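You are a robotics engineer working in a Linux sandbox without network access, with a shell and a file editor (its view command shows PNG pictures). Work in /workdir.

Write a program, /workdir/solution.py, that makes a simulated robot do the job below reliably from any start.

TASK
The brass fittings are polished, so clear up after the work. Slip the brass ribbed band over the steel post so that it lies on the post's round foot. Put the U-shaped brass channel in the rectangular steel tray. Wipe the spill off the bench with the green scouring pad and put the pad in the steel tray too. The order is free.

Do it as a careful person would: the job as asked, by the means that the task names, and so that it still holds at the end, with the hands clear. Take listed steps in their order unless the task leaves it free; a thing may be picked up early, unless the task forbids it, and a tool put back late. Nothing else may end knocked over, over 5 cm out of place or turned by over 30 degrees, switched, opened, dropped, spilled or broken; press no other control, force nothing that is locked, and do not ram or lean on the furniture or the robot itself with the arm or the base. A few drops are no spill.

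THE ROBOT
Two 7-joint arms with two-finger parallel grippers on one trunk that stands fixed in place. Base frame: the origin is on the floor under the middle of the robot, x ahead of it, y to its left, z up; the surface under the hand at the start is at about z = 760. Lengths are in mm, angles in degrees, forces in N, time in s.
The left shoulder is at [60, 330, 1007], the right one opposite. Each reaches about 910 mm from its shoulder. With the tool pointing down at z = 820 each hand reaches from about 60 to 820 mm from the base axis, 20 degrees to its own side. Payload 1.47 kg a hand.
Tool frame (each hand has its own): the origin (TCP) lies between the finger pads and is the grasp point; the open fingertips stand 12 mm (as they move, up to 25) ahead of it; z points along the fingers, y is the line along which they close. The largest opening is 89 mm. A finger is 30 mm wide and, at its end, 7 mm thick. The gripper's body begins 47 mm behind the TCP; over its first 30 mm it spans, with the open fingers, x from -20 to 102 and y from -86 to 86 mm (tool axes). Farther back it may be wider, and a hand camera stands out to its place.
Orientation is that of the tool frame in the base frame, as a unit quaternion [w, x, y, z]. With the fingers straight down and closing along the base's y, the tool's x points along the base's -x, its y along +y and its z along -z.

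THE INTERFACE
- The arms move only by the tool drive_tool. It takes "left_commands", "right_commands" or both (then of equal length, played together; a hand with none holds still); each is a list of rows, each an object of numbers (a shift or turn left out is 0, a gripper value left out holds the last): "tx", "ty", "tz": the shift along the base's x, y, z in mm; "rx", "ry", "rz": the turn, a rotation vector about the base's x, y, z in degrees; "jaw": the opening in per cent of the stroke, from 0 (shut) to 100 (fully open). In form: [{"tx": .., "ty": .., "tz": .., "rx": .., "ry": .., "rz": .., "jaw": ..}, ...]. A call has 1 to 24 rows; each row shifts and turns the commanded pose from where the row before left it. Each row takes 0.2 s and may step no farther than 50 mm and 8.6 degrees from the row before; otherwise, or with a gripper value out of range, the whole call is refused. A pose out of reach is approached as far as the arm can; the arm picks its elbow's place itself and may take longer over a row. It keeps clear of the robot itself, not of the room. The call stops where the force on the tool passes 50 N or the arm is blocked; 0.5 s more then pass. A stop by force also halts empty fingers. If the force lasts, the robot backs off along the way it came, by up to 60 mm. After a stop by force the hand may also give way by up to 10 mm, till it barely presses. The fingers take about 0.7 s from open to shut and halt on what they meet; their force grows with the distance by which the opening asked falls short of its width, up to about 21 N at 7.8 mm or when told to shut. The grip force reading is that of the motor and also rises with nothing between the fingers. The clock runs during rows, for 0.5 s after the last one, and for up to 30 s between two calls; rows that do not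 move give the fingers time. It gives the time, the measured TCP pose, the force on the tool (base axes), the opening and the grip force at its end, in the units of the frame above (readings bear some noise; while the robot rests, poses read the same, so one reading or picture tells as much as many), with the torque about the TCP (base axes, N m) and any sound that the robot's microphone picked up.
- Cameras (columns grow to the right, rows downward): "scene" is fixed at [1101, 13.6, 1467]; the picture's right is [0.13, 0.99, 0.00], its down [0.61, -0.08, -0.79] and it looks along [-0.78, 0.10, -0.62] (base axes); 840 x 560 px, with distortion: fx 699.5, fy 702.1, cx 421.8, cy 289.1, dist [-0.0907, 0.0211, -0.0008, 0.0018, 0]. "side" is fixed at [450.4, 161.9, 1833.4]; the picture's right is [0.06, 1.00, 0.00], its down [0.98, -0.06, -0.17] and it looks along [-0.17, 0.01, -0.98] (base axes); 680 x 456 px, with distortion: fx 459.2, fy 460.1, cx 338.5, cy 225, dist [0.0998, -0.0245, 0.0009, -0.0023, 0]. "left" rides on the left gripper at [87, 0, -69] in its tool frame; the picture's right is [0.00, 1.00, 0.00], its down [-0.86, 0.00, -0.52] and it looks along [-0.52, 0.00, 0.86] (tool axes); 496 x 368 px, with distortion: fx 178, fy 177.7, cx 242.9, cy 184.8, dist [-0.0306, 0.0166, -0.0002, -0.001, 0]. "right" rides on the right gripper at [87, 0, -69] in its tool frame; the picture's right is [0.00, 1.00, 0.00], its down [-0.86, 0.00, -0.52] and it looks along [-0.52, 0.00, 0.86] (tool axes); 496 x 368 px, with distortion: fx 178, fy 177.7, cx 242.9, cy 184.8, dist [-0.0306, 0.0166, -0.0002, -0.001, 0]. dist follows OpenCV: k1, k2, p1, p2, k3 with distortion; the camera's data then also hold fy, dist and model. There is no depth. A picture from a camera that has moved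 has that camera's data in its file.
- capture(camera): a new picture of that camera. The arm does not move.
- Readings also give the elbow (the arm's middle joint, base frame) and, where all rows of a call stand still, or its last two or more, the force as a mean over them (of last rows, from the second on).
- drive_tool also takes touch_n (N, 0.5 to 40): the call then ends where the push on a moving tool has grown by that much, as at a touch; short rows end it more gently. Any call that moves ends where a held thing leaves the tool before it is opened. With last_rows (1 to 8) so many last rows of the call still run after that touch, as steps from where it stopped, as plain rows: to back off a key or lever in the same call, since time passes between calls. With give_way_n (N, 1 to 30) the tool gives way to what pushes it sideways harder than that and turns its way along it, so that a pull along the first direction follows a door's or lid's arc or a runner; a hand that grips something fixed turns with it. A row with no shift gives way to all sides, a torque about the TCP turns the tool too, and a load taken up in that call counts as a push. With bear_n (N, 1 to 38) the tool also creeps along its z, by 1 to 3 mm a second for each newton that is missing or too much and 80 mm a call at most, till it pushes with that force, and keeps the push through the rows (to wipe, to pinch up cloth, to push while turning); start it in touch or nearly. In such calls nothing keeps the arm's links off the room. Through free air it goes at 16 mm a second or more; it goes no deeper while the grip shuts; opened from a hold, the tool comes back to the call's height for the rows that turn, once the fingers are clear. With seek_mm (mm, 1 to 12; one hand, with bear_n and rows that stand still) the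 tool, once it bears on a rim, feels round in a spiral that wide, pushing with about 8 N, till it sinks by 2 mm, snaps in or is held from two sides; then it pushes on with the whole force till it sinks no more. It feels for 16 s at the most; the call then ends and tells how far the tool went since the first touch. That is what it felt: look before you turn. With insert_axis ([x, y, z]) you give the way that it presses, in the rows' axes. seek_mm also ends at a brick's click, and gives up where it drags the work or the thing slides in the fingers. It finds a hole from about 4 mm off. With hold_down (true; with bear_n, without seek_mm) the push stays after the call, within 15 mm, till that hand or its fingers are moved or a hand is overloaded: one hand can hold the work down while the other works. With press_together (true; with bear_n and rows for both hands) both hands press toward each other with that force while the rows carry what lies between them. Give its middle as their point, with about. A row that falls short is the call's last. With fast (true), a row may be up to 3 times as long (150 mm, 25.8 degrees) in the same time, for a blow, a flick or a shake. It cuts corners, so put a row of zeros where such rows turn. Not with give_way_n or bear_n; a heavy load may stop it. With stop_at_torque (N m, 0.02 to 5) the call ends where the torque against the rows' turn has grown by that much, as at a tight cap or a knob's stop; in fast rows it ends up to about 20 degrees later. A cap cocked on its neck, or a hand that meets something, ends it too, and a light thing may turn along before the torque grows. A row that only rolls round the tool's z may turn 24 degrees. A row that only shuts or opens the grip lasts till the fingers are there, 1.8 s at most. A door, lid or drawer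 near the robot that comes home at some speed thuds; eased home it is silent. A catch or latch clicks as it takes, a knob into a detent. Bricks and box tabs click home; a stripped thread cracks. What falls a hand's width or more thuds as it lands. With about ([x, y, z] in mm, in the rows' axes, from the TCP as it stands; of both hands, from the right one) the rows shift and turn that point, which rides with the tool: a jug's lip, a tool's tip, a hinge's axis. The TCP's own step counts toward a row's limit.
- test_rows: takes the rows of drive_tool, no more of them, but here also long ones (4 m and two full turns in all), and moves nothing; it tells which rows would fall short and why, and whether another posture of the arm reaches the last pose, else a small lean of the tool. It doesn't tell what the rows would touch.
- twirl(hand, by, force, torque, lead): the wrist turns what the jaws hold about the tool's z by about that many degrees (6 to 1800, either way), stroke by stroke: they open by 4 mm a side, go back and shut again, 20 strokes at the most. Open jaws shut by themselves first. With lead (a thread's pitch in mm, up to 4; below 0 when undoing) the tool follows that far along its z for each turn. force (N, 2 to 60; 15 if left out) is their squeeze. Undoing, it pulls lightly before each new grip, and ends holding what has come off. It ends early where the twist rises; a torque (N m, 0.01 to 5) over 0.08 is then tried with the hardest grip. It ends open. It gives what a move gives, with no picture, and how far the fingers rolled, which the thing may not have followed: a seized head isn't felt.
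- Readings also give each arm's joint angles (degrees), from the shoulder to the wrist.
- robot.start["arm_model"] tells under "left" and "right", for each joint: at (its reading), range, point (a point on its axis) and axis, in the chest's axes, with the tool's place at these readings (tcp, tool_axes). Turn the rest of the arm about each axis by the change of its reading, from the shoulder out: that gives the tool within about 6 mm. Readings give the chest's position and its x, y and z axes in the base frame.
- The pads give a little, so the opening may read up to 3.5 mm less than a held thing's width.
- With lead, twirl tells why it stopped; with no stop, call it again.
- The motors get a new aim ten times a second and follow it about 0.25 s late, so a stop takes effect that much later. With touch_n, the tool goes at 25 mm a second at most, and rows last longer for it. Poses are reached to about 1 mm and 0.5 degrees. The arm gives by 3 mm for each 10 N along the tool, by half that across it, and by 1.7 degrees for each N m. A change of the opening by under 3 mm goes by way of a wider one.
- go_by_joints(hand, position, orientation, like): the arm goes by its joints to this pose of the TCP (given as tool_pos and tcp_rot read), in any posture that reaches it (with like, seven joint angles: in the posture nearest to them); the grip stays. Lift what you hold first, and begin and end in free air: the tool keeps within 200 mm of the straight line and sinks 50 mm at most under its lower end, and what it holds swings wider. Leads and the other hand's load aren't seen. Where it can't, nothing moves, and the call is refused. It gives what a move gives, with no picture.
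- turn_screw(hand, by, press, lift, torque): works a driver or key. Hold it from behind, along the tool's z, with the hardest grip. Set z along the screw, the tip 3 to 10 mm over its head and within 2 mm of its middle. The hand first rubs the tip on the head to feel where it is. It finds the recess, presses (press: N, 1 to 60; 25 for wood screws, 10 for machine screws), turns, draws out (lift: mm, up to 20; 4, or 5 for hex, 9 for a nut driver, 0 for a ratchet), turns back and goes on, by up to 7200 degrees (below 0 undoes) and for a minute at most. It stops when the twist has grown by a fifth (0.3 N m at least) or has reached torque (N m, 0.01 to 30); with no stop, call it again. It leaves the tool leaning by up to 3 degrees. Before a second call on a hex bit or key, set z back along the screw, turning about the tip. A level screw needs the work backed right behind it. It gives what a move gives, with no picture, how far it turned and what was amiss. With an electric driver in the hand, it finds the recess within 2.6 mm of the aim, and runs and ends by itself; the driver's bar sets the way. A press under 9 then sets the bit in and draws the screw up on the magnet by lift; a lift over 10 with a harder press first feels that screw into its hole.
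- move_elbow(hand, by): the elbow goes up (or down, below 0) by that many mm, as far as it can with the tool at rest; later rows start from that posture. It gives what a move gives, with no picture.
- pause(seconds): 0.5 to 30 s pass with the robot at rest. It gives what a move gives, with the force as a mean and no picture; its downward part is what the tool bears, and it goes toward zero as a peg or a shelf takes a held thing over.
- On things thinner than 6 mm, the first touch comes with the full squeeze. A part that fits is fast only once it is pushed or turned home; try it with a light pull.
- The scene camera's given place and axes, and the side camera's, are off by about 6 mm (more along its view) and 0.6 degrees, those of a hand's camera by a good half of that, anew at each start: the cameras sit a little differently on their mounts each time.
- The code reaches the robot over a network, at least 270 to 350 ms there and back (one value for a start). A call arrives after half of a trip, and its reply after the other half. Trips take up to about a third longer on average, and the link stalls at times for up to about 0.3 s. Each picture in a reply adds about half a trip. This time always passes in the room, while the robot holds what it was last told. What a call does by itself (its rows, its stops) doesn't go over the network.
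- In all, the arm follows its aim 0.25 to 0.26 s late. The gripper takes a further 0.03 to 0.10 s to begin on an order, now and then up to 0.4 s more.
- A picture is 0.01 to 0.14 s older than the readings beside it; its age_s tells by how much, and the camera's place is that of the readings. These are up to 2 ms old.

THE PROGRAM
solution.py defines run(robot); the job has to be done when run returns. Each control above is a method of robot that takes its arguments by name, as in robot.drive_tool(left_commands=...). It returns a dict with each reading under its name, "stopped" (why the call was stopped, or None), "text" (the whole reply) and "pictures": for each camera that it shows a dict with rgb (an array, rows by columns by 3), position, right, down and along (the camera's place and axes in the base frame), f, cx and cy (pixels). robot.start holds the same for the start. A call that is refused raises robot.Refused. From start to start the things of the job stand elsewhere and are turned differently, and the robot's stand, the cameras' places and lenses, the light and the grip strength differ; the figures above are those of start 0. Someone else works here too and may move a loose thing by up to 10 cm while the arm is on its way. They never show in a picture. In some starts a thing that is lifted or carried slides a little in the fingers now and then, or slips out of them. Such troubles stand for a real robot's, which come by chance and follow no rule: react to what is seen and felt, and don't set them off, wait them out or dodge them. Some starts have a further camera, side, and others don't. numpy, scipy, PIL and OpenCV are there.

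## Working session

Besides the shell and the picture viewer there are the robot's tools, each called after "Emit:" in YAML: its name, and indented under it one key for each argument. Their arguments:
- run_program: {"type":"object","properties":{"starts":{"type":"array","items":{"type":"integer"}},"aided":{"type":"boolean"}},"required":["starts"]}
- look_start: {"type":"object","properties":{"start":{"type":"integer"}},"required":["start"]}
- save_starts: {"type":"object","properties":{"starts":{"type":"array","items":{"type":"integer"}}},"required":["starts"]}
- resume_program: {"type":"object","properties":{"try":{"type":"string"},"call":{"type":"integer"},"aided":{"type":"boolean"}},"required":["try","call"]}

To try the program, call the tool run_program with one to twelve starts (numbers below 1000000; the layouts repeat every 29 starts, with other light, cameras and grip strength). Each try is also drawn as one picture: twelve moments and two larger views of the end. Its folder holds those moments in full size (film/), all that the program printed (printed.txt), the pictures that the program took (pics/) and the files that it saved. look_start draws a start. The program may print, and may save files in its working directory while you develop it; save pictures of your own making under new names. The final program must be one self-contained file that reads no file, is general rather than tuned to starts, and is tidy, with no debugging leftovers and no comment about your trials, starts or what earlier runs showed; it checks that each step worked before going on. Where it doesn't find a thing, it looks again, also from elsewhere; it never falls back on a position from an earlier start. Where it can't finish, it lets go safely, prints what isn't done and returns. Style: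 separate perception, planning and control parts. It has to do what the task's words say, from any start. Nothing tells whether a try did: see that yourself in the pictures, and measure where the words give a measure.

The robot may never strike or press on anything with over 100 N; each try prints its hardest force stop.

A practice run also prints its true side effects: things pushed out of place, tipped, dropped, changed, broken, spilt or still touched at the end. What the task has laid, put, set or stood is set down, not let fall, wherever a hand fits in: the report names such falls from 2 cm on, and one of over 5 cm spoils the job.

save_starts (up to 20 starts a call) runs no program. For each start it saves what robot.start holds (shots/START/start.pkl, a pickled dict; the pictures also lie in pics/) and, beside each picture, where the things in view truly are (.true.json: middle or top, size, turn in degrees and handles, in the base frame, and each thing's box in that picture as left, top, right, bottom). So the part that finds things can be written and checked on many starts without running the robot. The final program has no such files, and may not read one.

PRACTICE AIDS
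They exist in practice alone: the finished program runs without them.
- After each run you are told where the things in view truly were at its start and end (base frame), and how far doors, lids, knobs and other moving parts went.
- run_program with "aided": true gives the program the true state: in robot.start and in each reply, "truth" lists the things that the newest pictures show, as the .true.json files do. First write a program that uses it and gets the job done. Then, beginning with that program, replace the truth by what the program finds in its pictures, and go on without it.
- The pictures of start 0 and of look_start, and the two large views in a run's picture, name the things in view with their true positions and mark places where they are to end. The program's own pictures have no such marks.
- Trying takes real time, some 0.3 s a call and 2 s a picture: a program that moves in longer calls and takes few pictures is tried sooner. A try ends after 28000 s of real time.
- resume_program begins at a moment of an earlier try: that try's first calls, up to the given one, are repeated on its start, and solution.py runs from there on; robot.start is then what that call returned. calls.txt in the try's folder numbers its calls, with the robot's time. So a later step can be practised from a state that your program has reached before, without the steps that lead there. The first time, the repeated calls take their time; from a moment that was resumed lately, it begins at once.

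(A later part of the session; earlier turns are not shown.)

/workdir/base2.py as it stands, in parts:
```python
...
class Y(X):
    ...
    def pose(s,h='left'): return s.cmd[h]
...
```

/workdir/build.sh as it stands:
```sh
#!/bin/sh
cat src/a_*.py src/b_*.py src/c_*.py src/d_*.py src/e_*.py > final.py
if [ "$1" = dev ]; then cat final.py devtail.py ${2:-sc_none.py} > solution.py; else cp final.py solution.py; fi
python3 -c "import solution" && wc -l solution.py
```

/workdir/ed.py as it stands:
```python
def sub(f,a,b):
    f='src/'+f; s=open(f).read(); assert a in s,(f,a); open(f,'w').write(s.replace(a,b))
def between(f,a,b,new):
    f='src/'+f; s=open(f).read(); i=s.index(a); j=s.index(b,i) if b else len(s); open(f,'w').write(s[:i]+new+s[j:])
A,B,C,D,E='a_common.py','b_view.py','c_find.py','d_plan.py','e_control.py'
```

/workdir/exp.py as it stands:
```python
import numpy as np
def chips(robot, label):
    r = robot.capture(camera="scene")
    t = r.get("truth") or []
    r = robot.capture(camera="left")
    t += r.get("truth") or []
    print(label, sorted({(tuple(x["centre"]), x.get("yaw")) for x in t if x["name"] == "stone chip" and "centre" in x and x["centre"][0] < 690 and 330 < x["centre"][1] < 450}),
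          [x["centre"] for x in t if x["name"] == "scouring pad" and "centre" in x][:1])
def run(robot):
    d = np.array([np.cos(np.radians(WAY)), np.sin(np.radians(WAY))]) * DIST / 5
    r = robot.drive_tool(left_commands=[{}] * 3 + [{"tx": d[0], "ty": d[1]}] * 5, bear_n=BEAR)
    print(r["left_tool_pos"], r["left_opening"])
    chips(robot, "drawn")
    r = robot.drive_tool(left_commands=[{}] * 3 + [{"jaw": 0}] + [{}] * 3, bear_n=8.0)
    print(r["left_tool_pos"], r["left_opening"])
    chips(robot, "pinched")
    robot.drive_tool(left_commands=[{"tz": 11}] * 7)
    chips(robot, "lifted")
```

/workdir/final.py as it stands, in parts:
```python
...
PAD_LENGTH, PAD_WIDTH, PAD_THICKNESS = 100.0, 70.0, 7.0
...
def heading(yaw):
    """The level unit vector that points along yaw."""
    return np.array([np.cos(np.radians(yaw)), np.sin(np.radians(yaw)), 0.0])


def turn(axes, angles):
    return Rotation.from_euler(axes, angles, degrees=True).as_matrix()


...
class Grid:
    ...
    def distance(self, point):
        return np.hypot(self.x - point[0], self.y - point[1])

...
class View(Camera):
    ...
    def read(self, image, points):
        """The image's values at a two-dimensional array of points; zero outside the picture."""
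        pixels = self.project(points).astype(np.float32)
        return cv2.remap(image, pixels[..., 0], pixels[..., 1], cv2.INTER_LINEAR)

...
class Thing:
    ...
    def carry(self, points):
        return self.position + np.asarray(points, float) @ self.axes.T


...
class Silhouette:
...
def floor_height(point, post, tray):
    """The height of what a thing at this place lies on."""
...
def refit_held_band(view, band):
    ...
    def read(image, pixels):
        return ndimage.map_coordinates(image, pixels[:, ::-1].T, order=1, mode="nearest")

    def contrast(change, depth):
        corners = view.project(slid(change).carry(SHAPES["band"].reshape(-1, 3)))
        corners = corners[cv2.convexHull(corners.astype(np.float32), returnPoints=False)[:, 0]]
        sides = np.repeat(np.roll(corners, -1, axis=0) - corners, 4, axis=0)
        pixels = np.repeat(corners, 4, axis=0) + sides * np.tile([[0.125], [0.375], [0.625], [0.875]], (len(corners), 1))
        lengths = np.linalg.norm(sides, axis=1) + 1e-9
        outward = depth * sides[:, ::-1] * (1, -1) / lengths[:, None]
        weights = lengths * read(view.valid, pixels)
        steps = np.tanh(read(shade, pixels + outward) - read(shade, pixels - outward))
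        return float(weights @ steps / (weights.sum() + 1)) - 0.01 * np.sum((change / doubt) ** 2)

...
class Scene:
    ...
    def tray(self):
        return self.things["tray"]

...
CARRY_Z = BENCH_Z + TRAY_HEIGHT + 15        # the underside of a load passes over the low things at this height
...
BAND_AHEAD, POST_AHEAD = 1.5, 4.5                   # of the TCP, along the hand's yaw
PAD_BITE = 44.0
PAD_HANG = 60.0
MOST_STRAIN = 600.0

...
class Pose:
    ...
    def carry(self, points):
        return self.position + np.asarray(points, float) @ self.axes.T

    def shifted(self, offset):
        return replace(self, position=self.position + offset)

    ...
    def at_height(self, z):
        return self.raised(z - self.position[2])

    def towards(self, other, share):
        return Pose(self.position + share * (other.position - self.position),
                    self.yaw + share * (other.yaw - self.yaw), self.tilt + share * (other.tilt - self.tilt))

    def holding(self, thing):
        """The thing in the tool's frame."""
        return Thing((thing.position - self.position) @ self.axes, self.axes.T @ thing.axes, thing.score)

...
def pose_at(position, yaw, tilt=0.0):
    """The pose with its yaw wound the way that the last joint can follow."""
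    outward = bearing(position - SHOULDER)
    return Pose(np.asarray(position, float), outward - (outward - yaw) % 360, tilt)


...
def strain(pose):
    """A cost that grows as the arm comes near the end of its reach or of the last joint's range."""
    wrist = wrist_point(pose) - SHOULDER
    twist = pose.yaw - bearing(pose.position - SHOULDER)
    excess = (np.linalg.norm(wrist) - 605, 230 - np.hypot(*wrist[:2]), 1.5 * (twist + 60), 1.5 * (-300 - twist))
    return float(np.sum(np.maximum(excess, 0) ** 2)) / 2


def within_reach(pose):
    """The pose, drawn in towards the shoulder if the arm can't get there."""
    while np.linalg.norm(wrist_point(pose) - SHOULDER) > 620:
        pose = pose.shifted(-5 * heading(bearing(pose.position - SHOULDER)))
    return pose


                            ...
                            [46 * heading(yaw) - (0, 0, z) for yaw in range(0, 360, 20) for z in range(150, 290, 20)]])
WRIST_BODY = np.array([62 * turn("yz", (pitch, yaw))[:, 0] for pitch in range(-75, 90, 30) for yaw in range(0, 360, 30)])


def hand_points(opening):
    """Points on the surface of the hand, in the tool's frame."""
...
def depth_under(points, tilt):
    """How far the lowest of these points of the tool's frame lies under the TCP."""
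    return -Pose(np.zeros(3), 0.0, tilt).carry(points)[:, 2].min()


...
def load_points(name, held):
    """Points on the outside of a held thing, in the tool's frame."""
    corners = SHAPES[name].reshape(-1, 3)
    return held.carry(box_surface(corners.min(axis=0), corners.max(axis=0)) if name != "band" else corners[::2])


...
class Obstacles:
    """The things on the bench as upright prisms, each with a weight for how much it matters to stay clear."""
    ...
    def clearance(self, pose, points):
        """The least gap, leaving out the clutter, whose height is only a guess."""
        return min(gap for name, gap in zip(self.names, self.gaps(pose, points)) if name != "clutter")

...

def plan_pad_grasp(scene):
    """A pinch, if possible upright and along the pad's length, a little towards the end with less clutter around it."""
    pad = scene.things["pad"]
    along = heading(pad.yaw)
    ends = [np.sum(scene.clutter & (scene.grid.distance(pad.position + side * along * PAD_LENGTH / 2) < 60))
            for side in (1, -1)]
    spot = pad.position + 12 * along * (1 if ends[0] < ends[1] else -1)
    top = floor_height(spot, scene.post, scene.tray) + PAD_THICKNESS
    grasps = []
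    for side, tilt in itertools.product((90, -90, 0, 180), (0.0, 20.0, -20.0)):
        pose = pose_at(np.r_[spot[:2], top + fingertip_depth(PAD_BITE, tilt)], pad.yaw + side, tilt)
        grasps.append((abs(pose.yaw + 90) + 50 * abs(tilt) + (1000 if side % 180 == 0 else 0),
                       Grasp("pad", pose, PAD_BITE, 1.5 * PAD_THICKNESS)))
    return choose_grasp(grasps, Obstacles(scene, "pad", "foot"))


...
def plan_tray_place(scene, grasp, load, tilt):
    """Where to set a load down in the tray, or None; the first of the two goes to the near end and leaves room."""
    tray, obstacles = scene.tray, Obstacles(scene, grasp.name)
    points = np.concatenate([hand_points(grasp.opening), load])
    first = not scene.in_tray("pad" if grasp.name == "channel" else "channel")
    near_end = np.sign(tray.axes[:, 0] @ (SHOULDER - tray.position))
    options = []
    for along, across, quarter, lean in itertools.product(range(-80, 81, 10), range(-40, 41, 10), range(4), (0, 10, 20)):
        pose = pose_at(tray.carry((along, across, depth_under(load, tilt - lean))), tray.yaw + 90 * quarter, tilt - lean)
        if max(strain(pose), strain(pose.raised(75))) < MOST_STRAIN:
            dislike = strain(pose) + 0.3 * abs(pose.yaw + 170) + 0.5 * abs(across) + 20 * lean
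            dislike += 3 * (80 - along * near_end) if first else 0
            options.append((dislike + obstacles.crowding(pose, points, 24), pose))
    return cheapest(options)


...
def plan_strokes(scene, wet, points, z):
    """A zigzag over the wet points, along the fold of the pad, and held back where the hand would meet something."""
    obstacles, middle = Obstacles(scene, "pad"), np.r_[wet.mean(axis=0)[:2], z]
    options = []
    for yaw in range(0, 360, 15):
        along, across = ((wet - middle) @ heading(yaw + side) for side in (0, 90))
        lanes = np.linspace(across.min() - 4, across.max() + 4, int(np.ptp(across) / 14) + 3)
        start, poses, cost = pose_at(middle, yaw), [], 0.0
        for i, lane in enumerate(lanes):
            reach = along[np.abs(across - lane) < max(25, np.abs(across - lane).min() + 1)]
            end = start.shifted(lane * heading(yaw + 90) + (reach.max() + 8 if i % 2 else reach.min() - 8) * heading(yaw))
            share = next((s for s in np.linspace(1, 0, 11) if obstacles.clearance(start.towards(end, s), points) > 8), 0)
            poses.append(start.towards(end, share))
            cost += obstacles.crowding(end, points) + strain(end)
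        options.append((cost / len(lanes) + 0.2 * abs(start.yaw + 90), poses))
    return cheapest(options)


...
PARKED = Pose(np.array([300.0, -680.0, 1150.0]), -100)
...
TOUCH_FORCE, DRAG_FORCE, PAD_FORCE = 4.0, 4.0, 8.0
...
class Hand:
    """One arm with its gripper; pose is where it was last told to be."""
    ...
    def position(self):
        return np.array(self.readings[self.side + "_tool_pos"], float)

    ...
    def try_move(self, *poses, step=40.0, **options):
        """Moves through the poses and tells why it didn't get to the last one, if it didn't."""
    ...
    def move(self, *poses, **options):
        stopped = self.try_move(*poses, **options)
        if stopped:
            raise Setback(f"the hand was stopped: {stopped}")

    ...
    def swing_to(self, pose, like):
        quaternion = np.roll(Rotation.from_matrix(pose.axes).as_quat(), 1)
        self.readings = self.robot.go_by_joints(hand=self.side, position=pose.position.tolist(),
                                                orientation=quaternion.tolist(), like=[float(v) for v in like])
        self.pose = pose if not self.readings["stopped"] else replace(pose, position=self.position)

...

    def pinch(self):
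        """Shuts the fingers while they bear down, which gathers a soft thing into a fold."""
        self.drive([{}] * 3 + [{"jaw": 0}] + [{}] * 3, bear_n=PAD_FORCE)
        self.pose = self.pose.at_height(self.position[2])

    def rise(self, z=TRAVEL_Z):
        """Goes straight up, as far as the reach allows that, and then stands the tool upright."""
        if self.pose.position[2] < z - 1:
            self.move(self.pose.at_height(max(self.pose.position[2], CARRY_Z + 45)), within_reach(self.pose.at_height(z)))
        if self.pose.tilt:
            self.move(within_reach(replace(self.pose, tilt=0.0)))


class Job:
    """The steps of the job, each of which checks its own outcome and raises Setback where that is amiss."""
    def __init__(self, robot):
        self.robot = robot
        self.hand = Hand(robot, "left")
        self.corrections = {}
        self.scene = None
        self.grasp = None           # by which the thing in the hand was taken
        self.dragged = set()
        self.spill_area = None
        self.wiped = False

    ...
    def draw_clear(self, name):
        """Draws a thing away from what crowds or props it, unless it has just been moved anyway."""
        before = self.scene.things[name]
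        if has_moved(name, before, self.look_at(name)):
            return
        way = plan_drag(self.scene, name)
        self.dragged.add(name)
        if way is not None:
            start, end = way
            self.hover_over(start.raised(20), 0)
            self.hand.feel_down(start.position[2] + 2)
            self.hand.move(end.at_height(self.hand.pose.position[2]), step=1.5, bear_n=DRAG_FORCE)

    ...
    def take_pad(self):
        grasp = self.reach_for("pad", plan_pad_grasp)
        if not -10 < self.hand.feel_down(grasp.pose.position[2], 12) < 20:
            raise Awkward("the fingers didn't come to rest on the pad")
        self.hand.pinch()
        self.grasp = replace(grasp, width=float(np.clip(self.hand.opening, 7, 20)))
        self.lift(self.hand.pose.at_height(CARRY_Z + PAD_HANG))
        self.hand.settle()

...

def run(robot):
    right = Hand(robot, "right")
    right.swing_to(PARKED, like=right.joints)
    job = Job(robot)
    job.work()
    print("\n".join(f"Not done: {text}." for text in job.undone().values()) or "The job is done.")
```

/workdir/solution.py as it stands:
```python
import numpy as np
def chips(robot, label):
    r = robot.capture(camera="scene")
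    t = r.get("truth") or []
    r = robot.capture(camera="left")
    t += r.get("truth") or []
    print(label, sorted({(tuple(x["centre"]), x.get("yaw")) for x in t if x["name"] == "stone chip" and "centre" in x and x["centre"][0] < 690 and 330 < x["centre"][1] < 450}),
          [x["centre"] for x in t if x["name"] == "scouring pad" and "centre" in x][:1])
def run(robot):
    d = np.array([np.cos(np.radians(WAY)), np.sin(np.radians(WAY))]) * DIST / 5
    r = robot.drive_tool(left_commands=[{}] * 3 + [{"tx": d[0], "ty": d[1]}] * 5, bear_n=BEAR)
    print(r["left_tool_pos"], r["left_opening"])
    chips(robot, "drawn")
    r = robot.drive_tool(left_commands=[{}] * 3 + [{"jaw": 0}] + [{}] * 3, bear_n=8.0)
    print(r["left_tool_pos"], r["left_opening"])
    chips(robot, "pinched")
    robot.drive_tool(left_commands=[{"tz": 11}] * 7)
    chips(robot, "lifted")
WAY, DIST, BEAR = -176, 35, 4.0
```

View /workdir/viz/a.png

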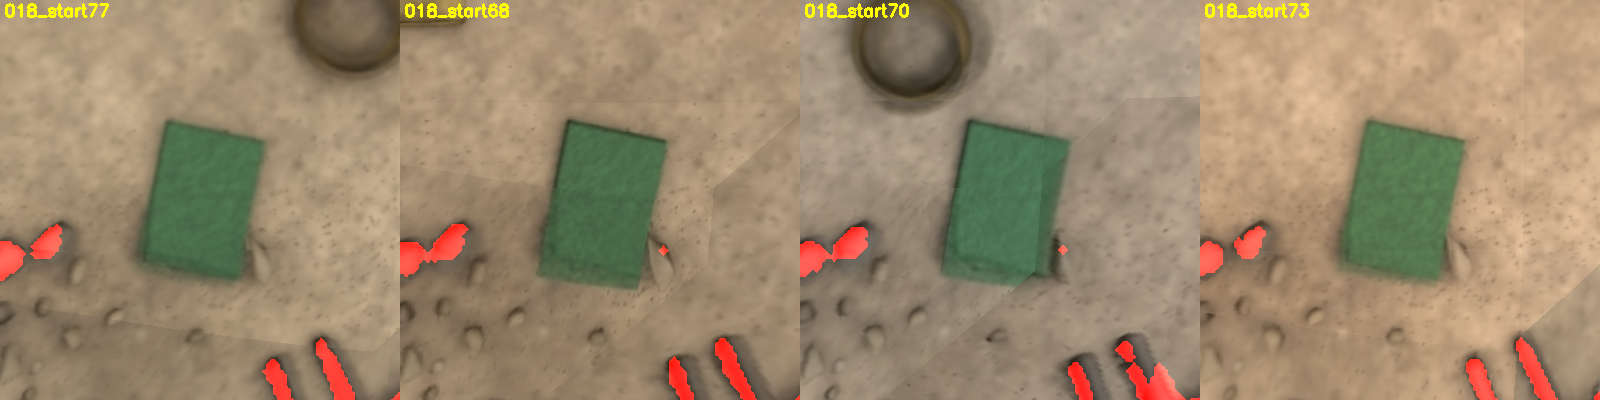

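```bash
cd /workdir && (cat exp.py; echo "WAY, DIST, BEAR = 168, 35, 4.0") > solution.py
```

```text
(no output)
```

Emit:
resume_program:
  try: "018_start77"
  call: 88
  aided: true

```text
start 77: the program ran to its end; ended at 192 s after 9 calls; force stops 0; side effects: scourer is still touched; scourer was laid on the spill, not wiped over it; picture: runs/021_start77/film.png
truly, at the start (base frame, mm): brass ribbed band middle [491.0, 473.0, 775.0], turned -32.0 degrees; ring post top [500.0, 40.0, 766.0], turned -90.0 degrees; brass channel middle [319.0, 293.0, 780.0], turned -178.0 degrees; steel tray middle [383.0, -210.0, 780.0], turned 116.0 degrees; scouring pad middle [620.0, 369.0, 765.0]; steel tray top [383.0, -210.0, 764.0], turned 26.0 degrees; ring post middle [500.0, 40.0, 843.0], turned -90.0 degrees; stone chip middle [659.0, 408.0, 765.0], turned -161.0 degrees; stone chip middle [658.0, 344.0, 763.0], turned -125.0 degrees; rusty plate middle [646.0, 18.0, 761.0], turned -90.0 degrees; stone chip middle [648.0, 265.0, 767.0], turned -33.0 degrees; stone chip middle [617.0, 617.0, 763.0], turned 69.0 degrees; stone chip middle [668.0, 282.0, 764.0], turned -17.0 degrees; stone chip middle [715.0, 365.0, 762.0], turned -72.0 degrees; stone chip middle [701.0, 308.0, 763.0], turned -40.0 degrees; sheet offcut middle [603.0, 652.0, 761.0], turned -90.0 degrees
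truly, at the end (base frame, mm): brass ribbed band middle [501.0, 39.0, 781.0], turned -47.0 degrees; ring post top [500.0, 40.0, 766.0], turned -90.0 degrees; brass channel middle [356.0, -156.0, 784.0], turned 117.0 degrees; steel tray middle [383.0, -210.0, 780.0], turned 116.0 degrees; scouring pad middle [580.0, 381.0, 828.0]; steel tray top [383.0, -210.0, 764.0], turned 26.0 degrees; stone chip middle [658.0, 344.0, 763.0], turned -125.0 degrees; stone chip middle [659.0, 410.0, 764.0], turned -166.0 degrees; stone chip middle [648.0, 265.0, 767.0], turned -33.0 degrees; stone chip middle [668.0, 282.0, 764.0], turned -17.0 degrees; stone chip middle [715.0, 365.0, 762.0], turned -72.0 degrees; stone chip middle [701.0, 308.0, 763.0], turned -40.0 degrees; stone chip middle [660.0, 230.0, 768.0], turned -59.0 degrees; stone chip middle [695.0, 259.0, 763.0], turned 16.0 degrees; stone chip middle [717.0, 279.0, 763.0], turned -1.0 degrees; stone chip middle [699.0, 227.0, 765.0], turned -80.0 degrees
[576.9, 378.9, 789.5] 43.7
drawn [((658.0, 344.0, 763.0), -125.0), ((659.0, 410.0, 764.0), -166.0)] [[586.0, 377.0, 763.0]]
[577.5, 379.1, 791.0] 10.9
pinched [((658.0, 344.0, 763.0), -125.0), ((659.0, 410.0, 764.0), -166.0)] [[585.0, 380.0, 766.0]]
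lifted [((658.0, 344.0, 763.0), -125.0), ((659.0, 410.0, 764.0), -166.0)] [[580.0, 381.0, 829.0]]
```

```bash
cd /workdir && python3 - <<'E'
from ed import *
between(D,'def plan_pad_grasp','    top = floor_height(spot','''def free_end(scene):
    """The direction, along the pad's length, in which there is less clutter."""
    pad = scene.things["pad"]
    return min((heading(pad.yaw), -heading(pad.yaw)),
               key=lambda way: np.sum(scene.clutter & (scene.grid.distance(pad.position + PAD_LENGTH * way) < 120)))


def plan_pad_slide(scene, pose):
    """Where the open fingers draw the pad to if there is room, so that the pinch doesn't stir the grit beside it."""
    end = pose.shifted(PAD_SLIDE * free_end(scene))
    load = load_points("pad", pose.holding(scene.things["pad"]))
    room = Obstacles(scene, "pad").clearance(end, np.r_[hand_points(PAD_BITE), load]) > 5
    return end if room and strain(end) < MOST_STRAIN and end.carry(load)[:, 0].min() > scene.edge else pose


def plan_pad_grasp(scene):
    """A pinch, if possible upright and along the pad's length, a little towards its free end."""
    pad = scene.things["pad"]
    spot = pad.position + 12 * free_end(scene)
''')
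sub(D,"PAD_BITE = 44.0\nPAD_HANG = 60.0\n","PAD_BITE, PAD_SLIDE = 44.0, 35.0\nPAD_HANG = 60.0                                     # how far the pinched pad reaches below the TCP\n")
sub(E,'''    def pinch(self):''','''    def slide(self, pose, step):
        """Moves level to the pose while bearing down lightly, which draws along what lies under the fingers."""
        self.move(*[self.pose] * 3, pose.at_height(self.pose.position[2]), step=step, bear_n=DRAG_FORCE)

    def pinch(self):''')
sub(E,"self.hand.move(end.at_height(self.hand.pose.position[2]), step=1.5, bear_n=DRAG_FORCE)","self.hand.slide(end, step=1.5)")
sub(E,'''        self.hand.pinch()
        self.grasp = replace(grasp, width=float(np.clip(self.hand.opening, 7, 20)))
''','''        if not self.pad_moved:
            self.pad_moved = True
            self.hand.slide(plan_pad_slide(self.scene, self.hand.pose), step=7.0)
        self.hand.pinch()
        self.grasp = replace(grasp, pose=self.hand.pose, width=float(np.clip(self.hand.opening, 7, 20)))
''')
sub(E,'''        self.dragged = set()
''','''        self.dragged = set()
        self.pad_moved = False
''')
E
cat final.py >/dev/null; ./build.sh dev; awk 'length>120 {print FILENAME": "FNR": "length}' src/*.py; python3 -m pyflakes final.py 2>&1 | head
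```

```text
1693 solution.py
src/c_find.py: 337: 121
src/d_plan.py: 111: 121
src/d_plan.py: 282: 121
src/d_plan.py: 283: 121
src/d_plan.py: 314: 122
src/d_plan.py: 315: 121
src/e_control.py: 137: 122
python3.13: No module named pyflakes
```

```bash
cd /workdir && for r in runs/018_*; do echo "$r wet: $(grep -h '^   wet' $r/log.txt | awk '{print $2}' | tr '\n' ' ') setbacks: $(grep -c SETBACK $r/log.txt)"; for k in channel band pad; do grep -h "find $k" $r/log.txt | head -2 | sed -E 's/.*(\[.*\]) yaw (\S+) up.*s=(\S+).*/\1 \3/' | tr '\n' ' '; done; echo; grep -h "held" $r/log.txt | sed -E 's/.*(s=.*)/    \1/'; done; cat moved.py | head -30
```

```text
runs/018_start68 wet: 6937 1409 0  setbacks: 0
[566.7 282.8 780. ] 0.98 [566.9 282.7 780. ] 0.98 [458.5 405.8 775. ] 0.93 [458.4 405.3 775. ] 0.93 [719.8 418.4 763.5] 0.95 [719.8 419.8 763.5] 0.97 
    s=0.63 moved [-0.8 -0.  -0.7] turned [ 0.1 -1.5 -0. ]
runs/018_start69 wet: 6902 1533 0  setbacks: 0
[538.9 212.5 780. ] 0.99 [539.1 212.4 780. ] 0.98 [553.6 585.2 775. ] 0.93 [553.8 585.2 775. ] 0.93 [670.1 417.1 763.5] 0.99 [669.9 418.6 763.5] 0.96 
    s=0.62 moved [-2.1  0.   1.5] turned [ 0.1 -1.4 -0. ]
runs/018_start70 wet: 6691 1068 8  setbacks: 0
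[427.9 483.  780. ] 0.99 [427.5 482.9 780. ] 0.99 [608.3 404.3 775. ] 0.93 [608.2 404.2 775. ] 0.95 [720.5 466.3 763.5] 0.96 [720.5 468.5 763.5] 0.96 
    s=0.60 moved [-0.9  0.   0.5] turned [ 0.  -1.8 -0. ]
runs/018_start71 wet: 6859 1076 0  setbacks: 0
[456.8 280.7 780. ] 0.98 [456.9 280.6 780. ] 0.98 [481.7 547.3 775. ] 0.95 [481.6 547.1 775. ] 0.95 [620.7 417.8 763.5] 0.99 [620.9 418.7 763.5] 0.97 
    s=0.51 moved [-3.4  0.   0.4] turned [ 0.3 -0.7 -0. ]
runs/018_start72 wet: 6545 987 0  setbacks: 0
[530.1 208.  780. ] 0.99 [530.2 207.7 780. ] 0.99 [556.5 478.4 775. ] 0.93 [556.  478.5 775. ] 0.94 [670.5 417.6 763.5] 0.98 [670.3 419.  763.5] 0.97 
    s=0.61 moved [-1.2  0.   0.6] turned [-0.3 -1.8  0. ]
runs/018_start73 wet: 6881 905 61 0  setbacks: 0
[407.8 489.  780. ] 0.99 [407.5 488.8 780. ] 0.98 [306.4 286.7 775. ] 0.92 [305.6 286.9 775. ] 0.92 [620.6 418.1 763.5] 0.98 [620.7 419.2 763.5] 0.95 
    s=0.56 moved [-1.9  0.   0.1] turned [ 0.7 -1.2 -0. ]
runs/018_start74 wet: 6814 830 5  setbacks: 0
[565.1 200.5 780. ] 0.98 [565.7 199.9 780. ] 0.99 [377.8 577.2 775. ] 0.94 [377.4 577.2 775. ] 0.93 [671.  418.  763.5] 0.98 [670.8 419.2 763.5] 0.96 
    s=0.61 moved [-4.9 -0.   0.4] turned [-8.  -4.8  0.3]
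runs/018_start75 wet: 6817 1281 0  setbacks: 0
[455.3 387.  780. ] 0.99 [455.1 387.  780. ] 0.99 [505.3 633.5 775. ] 0.93 [505.  633.8 775. ] 0.95 [670.5 417.5 763.5] 0.98 [670.3 418.9 763.5] 0.96 
    s=0.58 moved [-3.7 -0.  -1.1] turned [-3.2 -1.2  0. ]
runs/018_start76 wet: 6657 1445 78 0  setbacks: 0
[550.5 387.2 780. ] 0.96 [550.4 386.8 780. ] 0.98 [440.5 405.3 775. ] 0.94 [440.4 404.8 775. ] 0.93 [671.5 418.1 763.5] 0.98 [670.6 419.1 763.5] 0.97 
    s=0.62 moved [-3.  -0.   1.7] turned [ 0.2 -1.7 -0. ]
runs/018_start77 wet: 6895 482 0  setbacks: 0
[319.8 293.  780. ] 0.98 [319.5 292.6 780. ] 0.98 [491.8 472.5 775. ] 0.95 [491.3 472.5 775. ] 0.95 [620.1 368.  763.5] 0.98 [620.8 368.7 763.5] 0.95 
    s=0.57 moved [-2.3  0.  -0.3] turned [ 0.  -2.5 -0. ]
import re,sys,glob
import numpy as np
for f in sorted(g for a in sys.argv[1:] for g in glob.glob(f'runs/{a}*/log.txt')):
    T={};held=set();out=[]
    for l in open(f):
        m=re.match(r' +TRUTH (.*?) (\[.*\])',l)
        if m:
            p=np.array(eval(m[2]));n=m[1].split()[-1]
            if n in T and n not in held and np.abs(p-T[n]).max()>5: out.append(f'{n} {T[n]}->{p}')
            T[n]=p
        m=re.match(r' +plan_(\w+)_grasp',l)
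        if m: cur=m[1]
        if '[0.0]' in l and 'drive' in l: held.add(cur)
    if out: print(f,out)
```

```bash
cd /workdir && python3 - <<'E'
from ed import *
sub(C,'''        pixels = np.repeat(corners, 4, axis=0) + sides * np.tile([[0.125], [0.375], [0.625], [0.875]], (len(corners), 1))
''','''        shares = np.tile([[0.125], [0.375], [0.625], [0.875]], (len(corners), 1))
        pixels = np.repeat(corners, 4, axis=0) + sides * shares
''')
sub(D,'''WRIST_BODY = np.array([62 * turn("yz", (pitch, yaw))[:, 0] for pitch in range(-75, 90, 30) for yaw in range(0, 360, 30)])
''','''WRIST_BODY = np.array([62 * turn("yz", (pitch, yaw))[:, 0]
                       for pitch in range(-75, 90, 30) for yaw in range(0, 360, 30)])
''')
sub(D,'''    for along, across, quarter, lean in itertools.product(range(-80, 81, 10), range(-40, 41, 10), range(4), (0, 10, 20)):
        pose = pose_at(tray.carry((along, across, depth_under(load, tilt - lean))), tray.yaw + 90 * quarter, tilt - lean)
''','''    spots = itertools.product(range(-80, 81, 10), range(-40, 41, 10))
    for (along, across), side, lean in itertools.product(spots, range(0, 360, 90), (0, 10, 20)):
        pose = pose_at(tray.carry((along, across, depth_under(load, tilt - lean))), tray.yaw + side, tilt - lean)
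''')
sub(D,'''            end = start.shifted(lane * heading(yaw + 90) + (reach.max() + 8 if i % 2 else reach.min() - 8) * heading(yaw))
            share = next((s for s in np.linspace(1, 0, 11) if obstacles.clearance(start.towards(end, s), points) > 8), 0)
            poses.append(start.towards(end, share))
''','''            beyond = reach.max() + 8 if i % 2 else reach.min() - 8
            end = start.shifted(lane * heading(yaw + 90) + beyond * heading(yaw))
            shortened = (start.towards(end, share) for share in np.linspace(1, 0, 11))
            poses.append(next((pose for pose in shortened if obstacles.clearance(pose, points) > 8), start))
''')
sub(E,'''            self.move(self.pose.at_height(max(self.pose.position[2], CARRY_Z + 45)), within_reach(self.pose.at_height(z)))
''','''            clear = self.pose.at_height(max(self.pose.position[2], CARRY_Z + 45))
            self.move(clear, within_reach(self.pose.at_height(z)))
''')
sub(E,'''def run(robot):
    right = Hand(robot, "right")
    right.swing_to(PARKED, like=right.joints)
    job = Job(robot)
''','''def park_right_arm(robot):
    """The left hand does all the work; the right one gets out of its way and out of the scene camera's."""
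    hand = Hand(robot, "right")
    try:
        hand.swing_to(PARKED, like=hand.joints)
    except robot.Refused:
        hand.try_move(PARKED)


def run(robot):
    park_right_arm(robot)
    job = Job(robot)
''')
E
./build.sh dev; awk 'length>120 {print FILENAME": "FNR": "length}' src/*.py; python3 - <<'E'
import ast,re,collections
s=open('/workdir/final.py').read();t=ast.parse(s)
names=collections.Counter(re.findall(r'[A-Za-z_]\w*',s))
defs=set()
for n in ast.walk(t):
    if isinstance(n,(ast.FunctionDef,ast.ClassDef)): defs.add(n.name)
    if isinstance(n,ast.Name) and isinstance(n.ctx,ast.Store): defs.add(n.id)
    if isinstance(n,ast.Attribute) and isinstance(n.ctx,ast.Store): defs.add(n.attr)
    if isinstance(n,ast.alias): defs.add(n.asname or n.name)
print([d for d in defs if names[d]<2])
for f in ast.walk(t):
    if isinstance(f,ast.FunctionDef):
        st={n.id for n in ast.walk(f) if isinstance(n,ast.Name) and isinstance(n.ctx,ast.Store)}|{a.arg for a in f.args.args}
        ld={n.id for n in ast.walk(f) if isinstance(n,ast.Name) and isinstance(n.ctx,ast.Load)}
        if st-ld-{'_','self'}: print(f.name,st-ld)
E
grep -n "#" final.py | grep -v "====" | cut -c1-150
```

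```text
1706 solution.py
[]
17:# Sizes of the things
59:# Perception
700:SMEAR_REACH = 60.0      # how far a wipe can push liquid beyond the spill
786:# Planning
790:TRAVEL_Z = BENCH_Z + POST_HEIGHT + 65       # the empty hand passes over the post at this height
791:CARRY_Z = BENCH_Z + TRAY_HEIGHT + 15        # the underside of a load passes over the low things at this height
792:OVER_POST_Z = BENCH_Z + POST_HEIGHT + 42    # the hand brings the band over the post at this height
794:BAND_PICK_TILT, BAND_THREAD_TILT = 43.0, 47.0       # the hand has to lean this far to get past the post
795:BAND_AHEAD, POST_AHEAD = 1.5, 4.5                   # of the TCP, along the hand's yaw
797:PAD_HANG = 60.0                                     # how far the pinched pad reaches below the TCP
1146:# Control
1157:HEAVIEST = 3.3      # none of the things to be carried weighs that many N
1158:DRY_AREA = 30       # wet square mm that count as wiped
1293:        self.grasp = None           # by which the thing in the hand was taken
1299:    # ---- looking ----
1359:    # ---- taking and carrying ----
1469:    # ---- the steps ----
1560:    # ---- the whole ----
```

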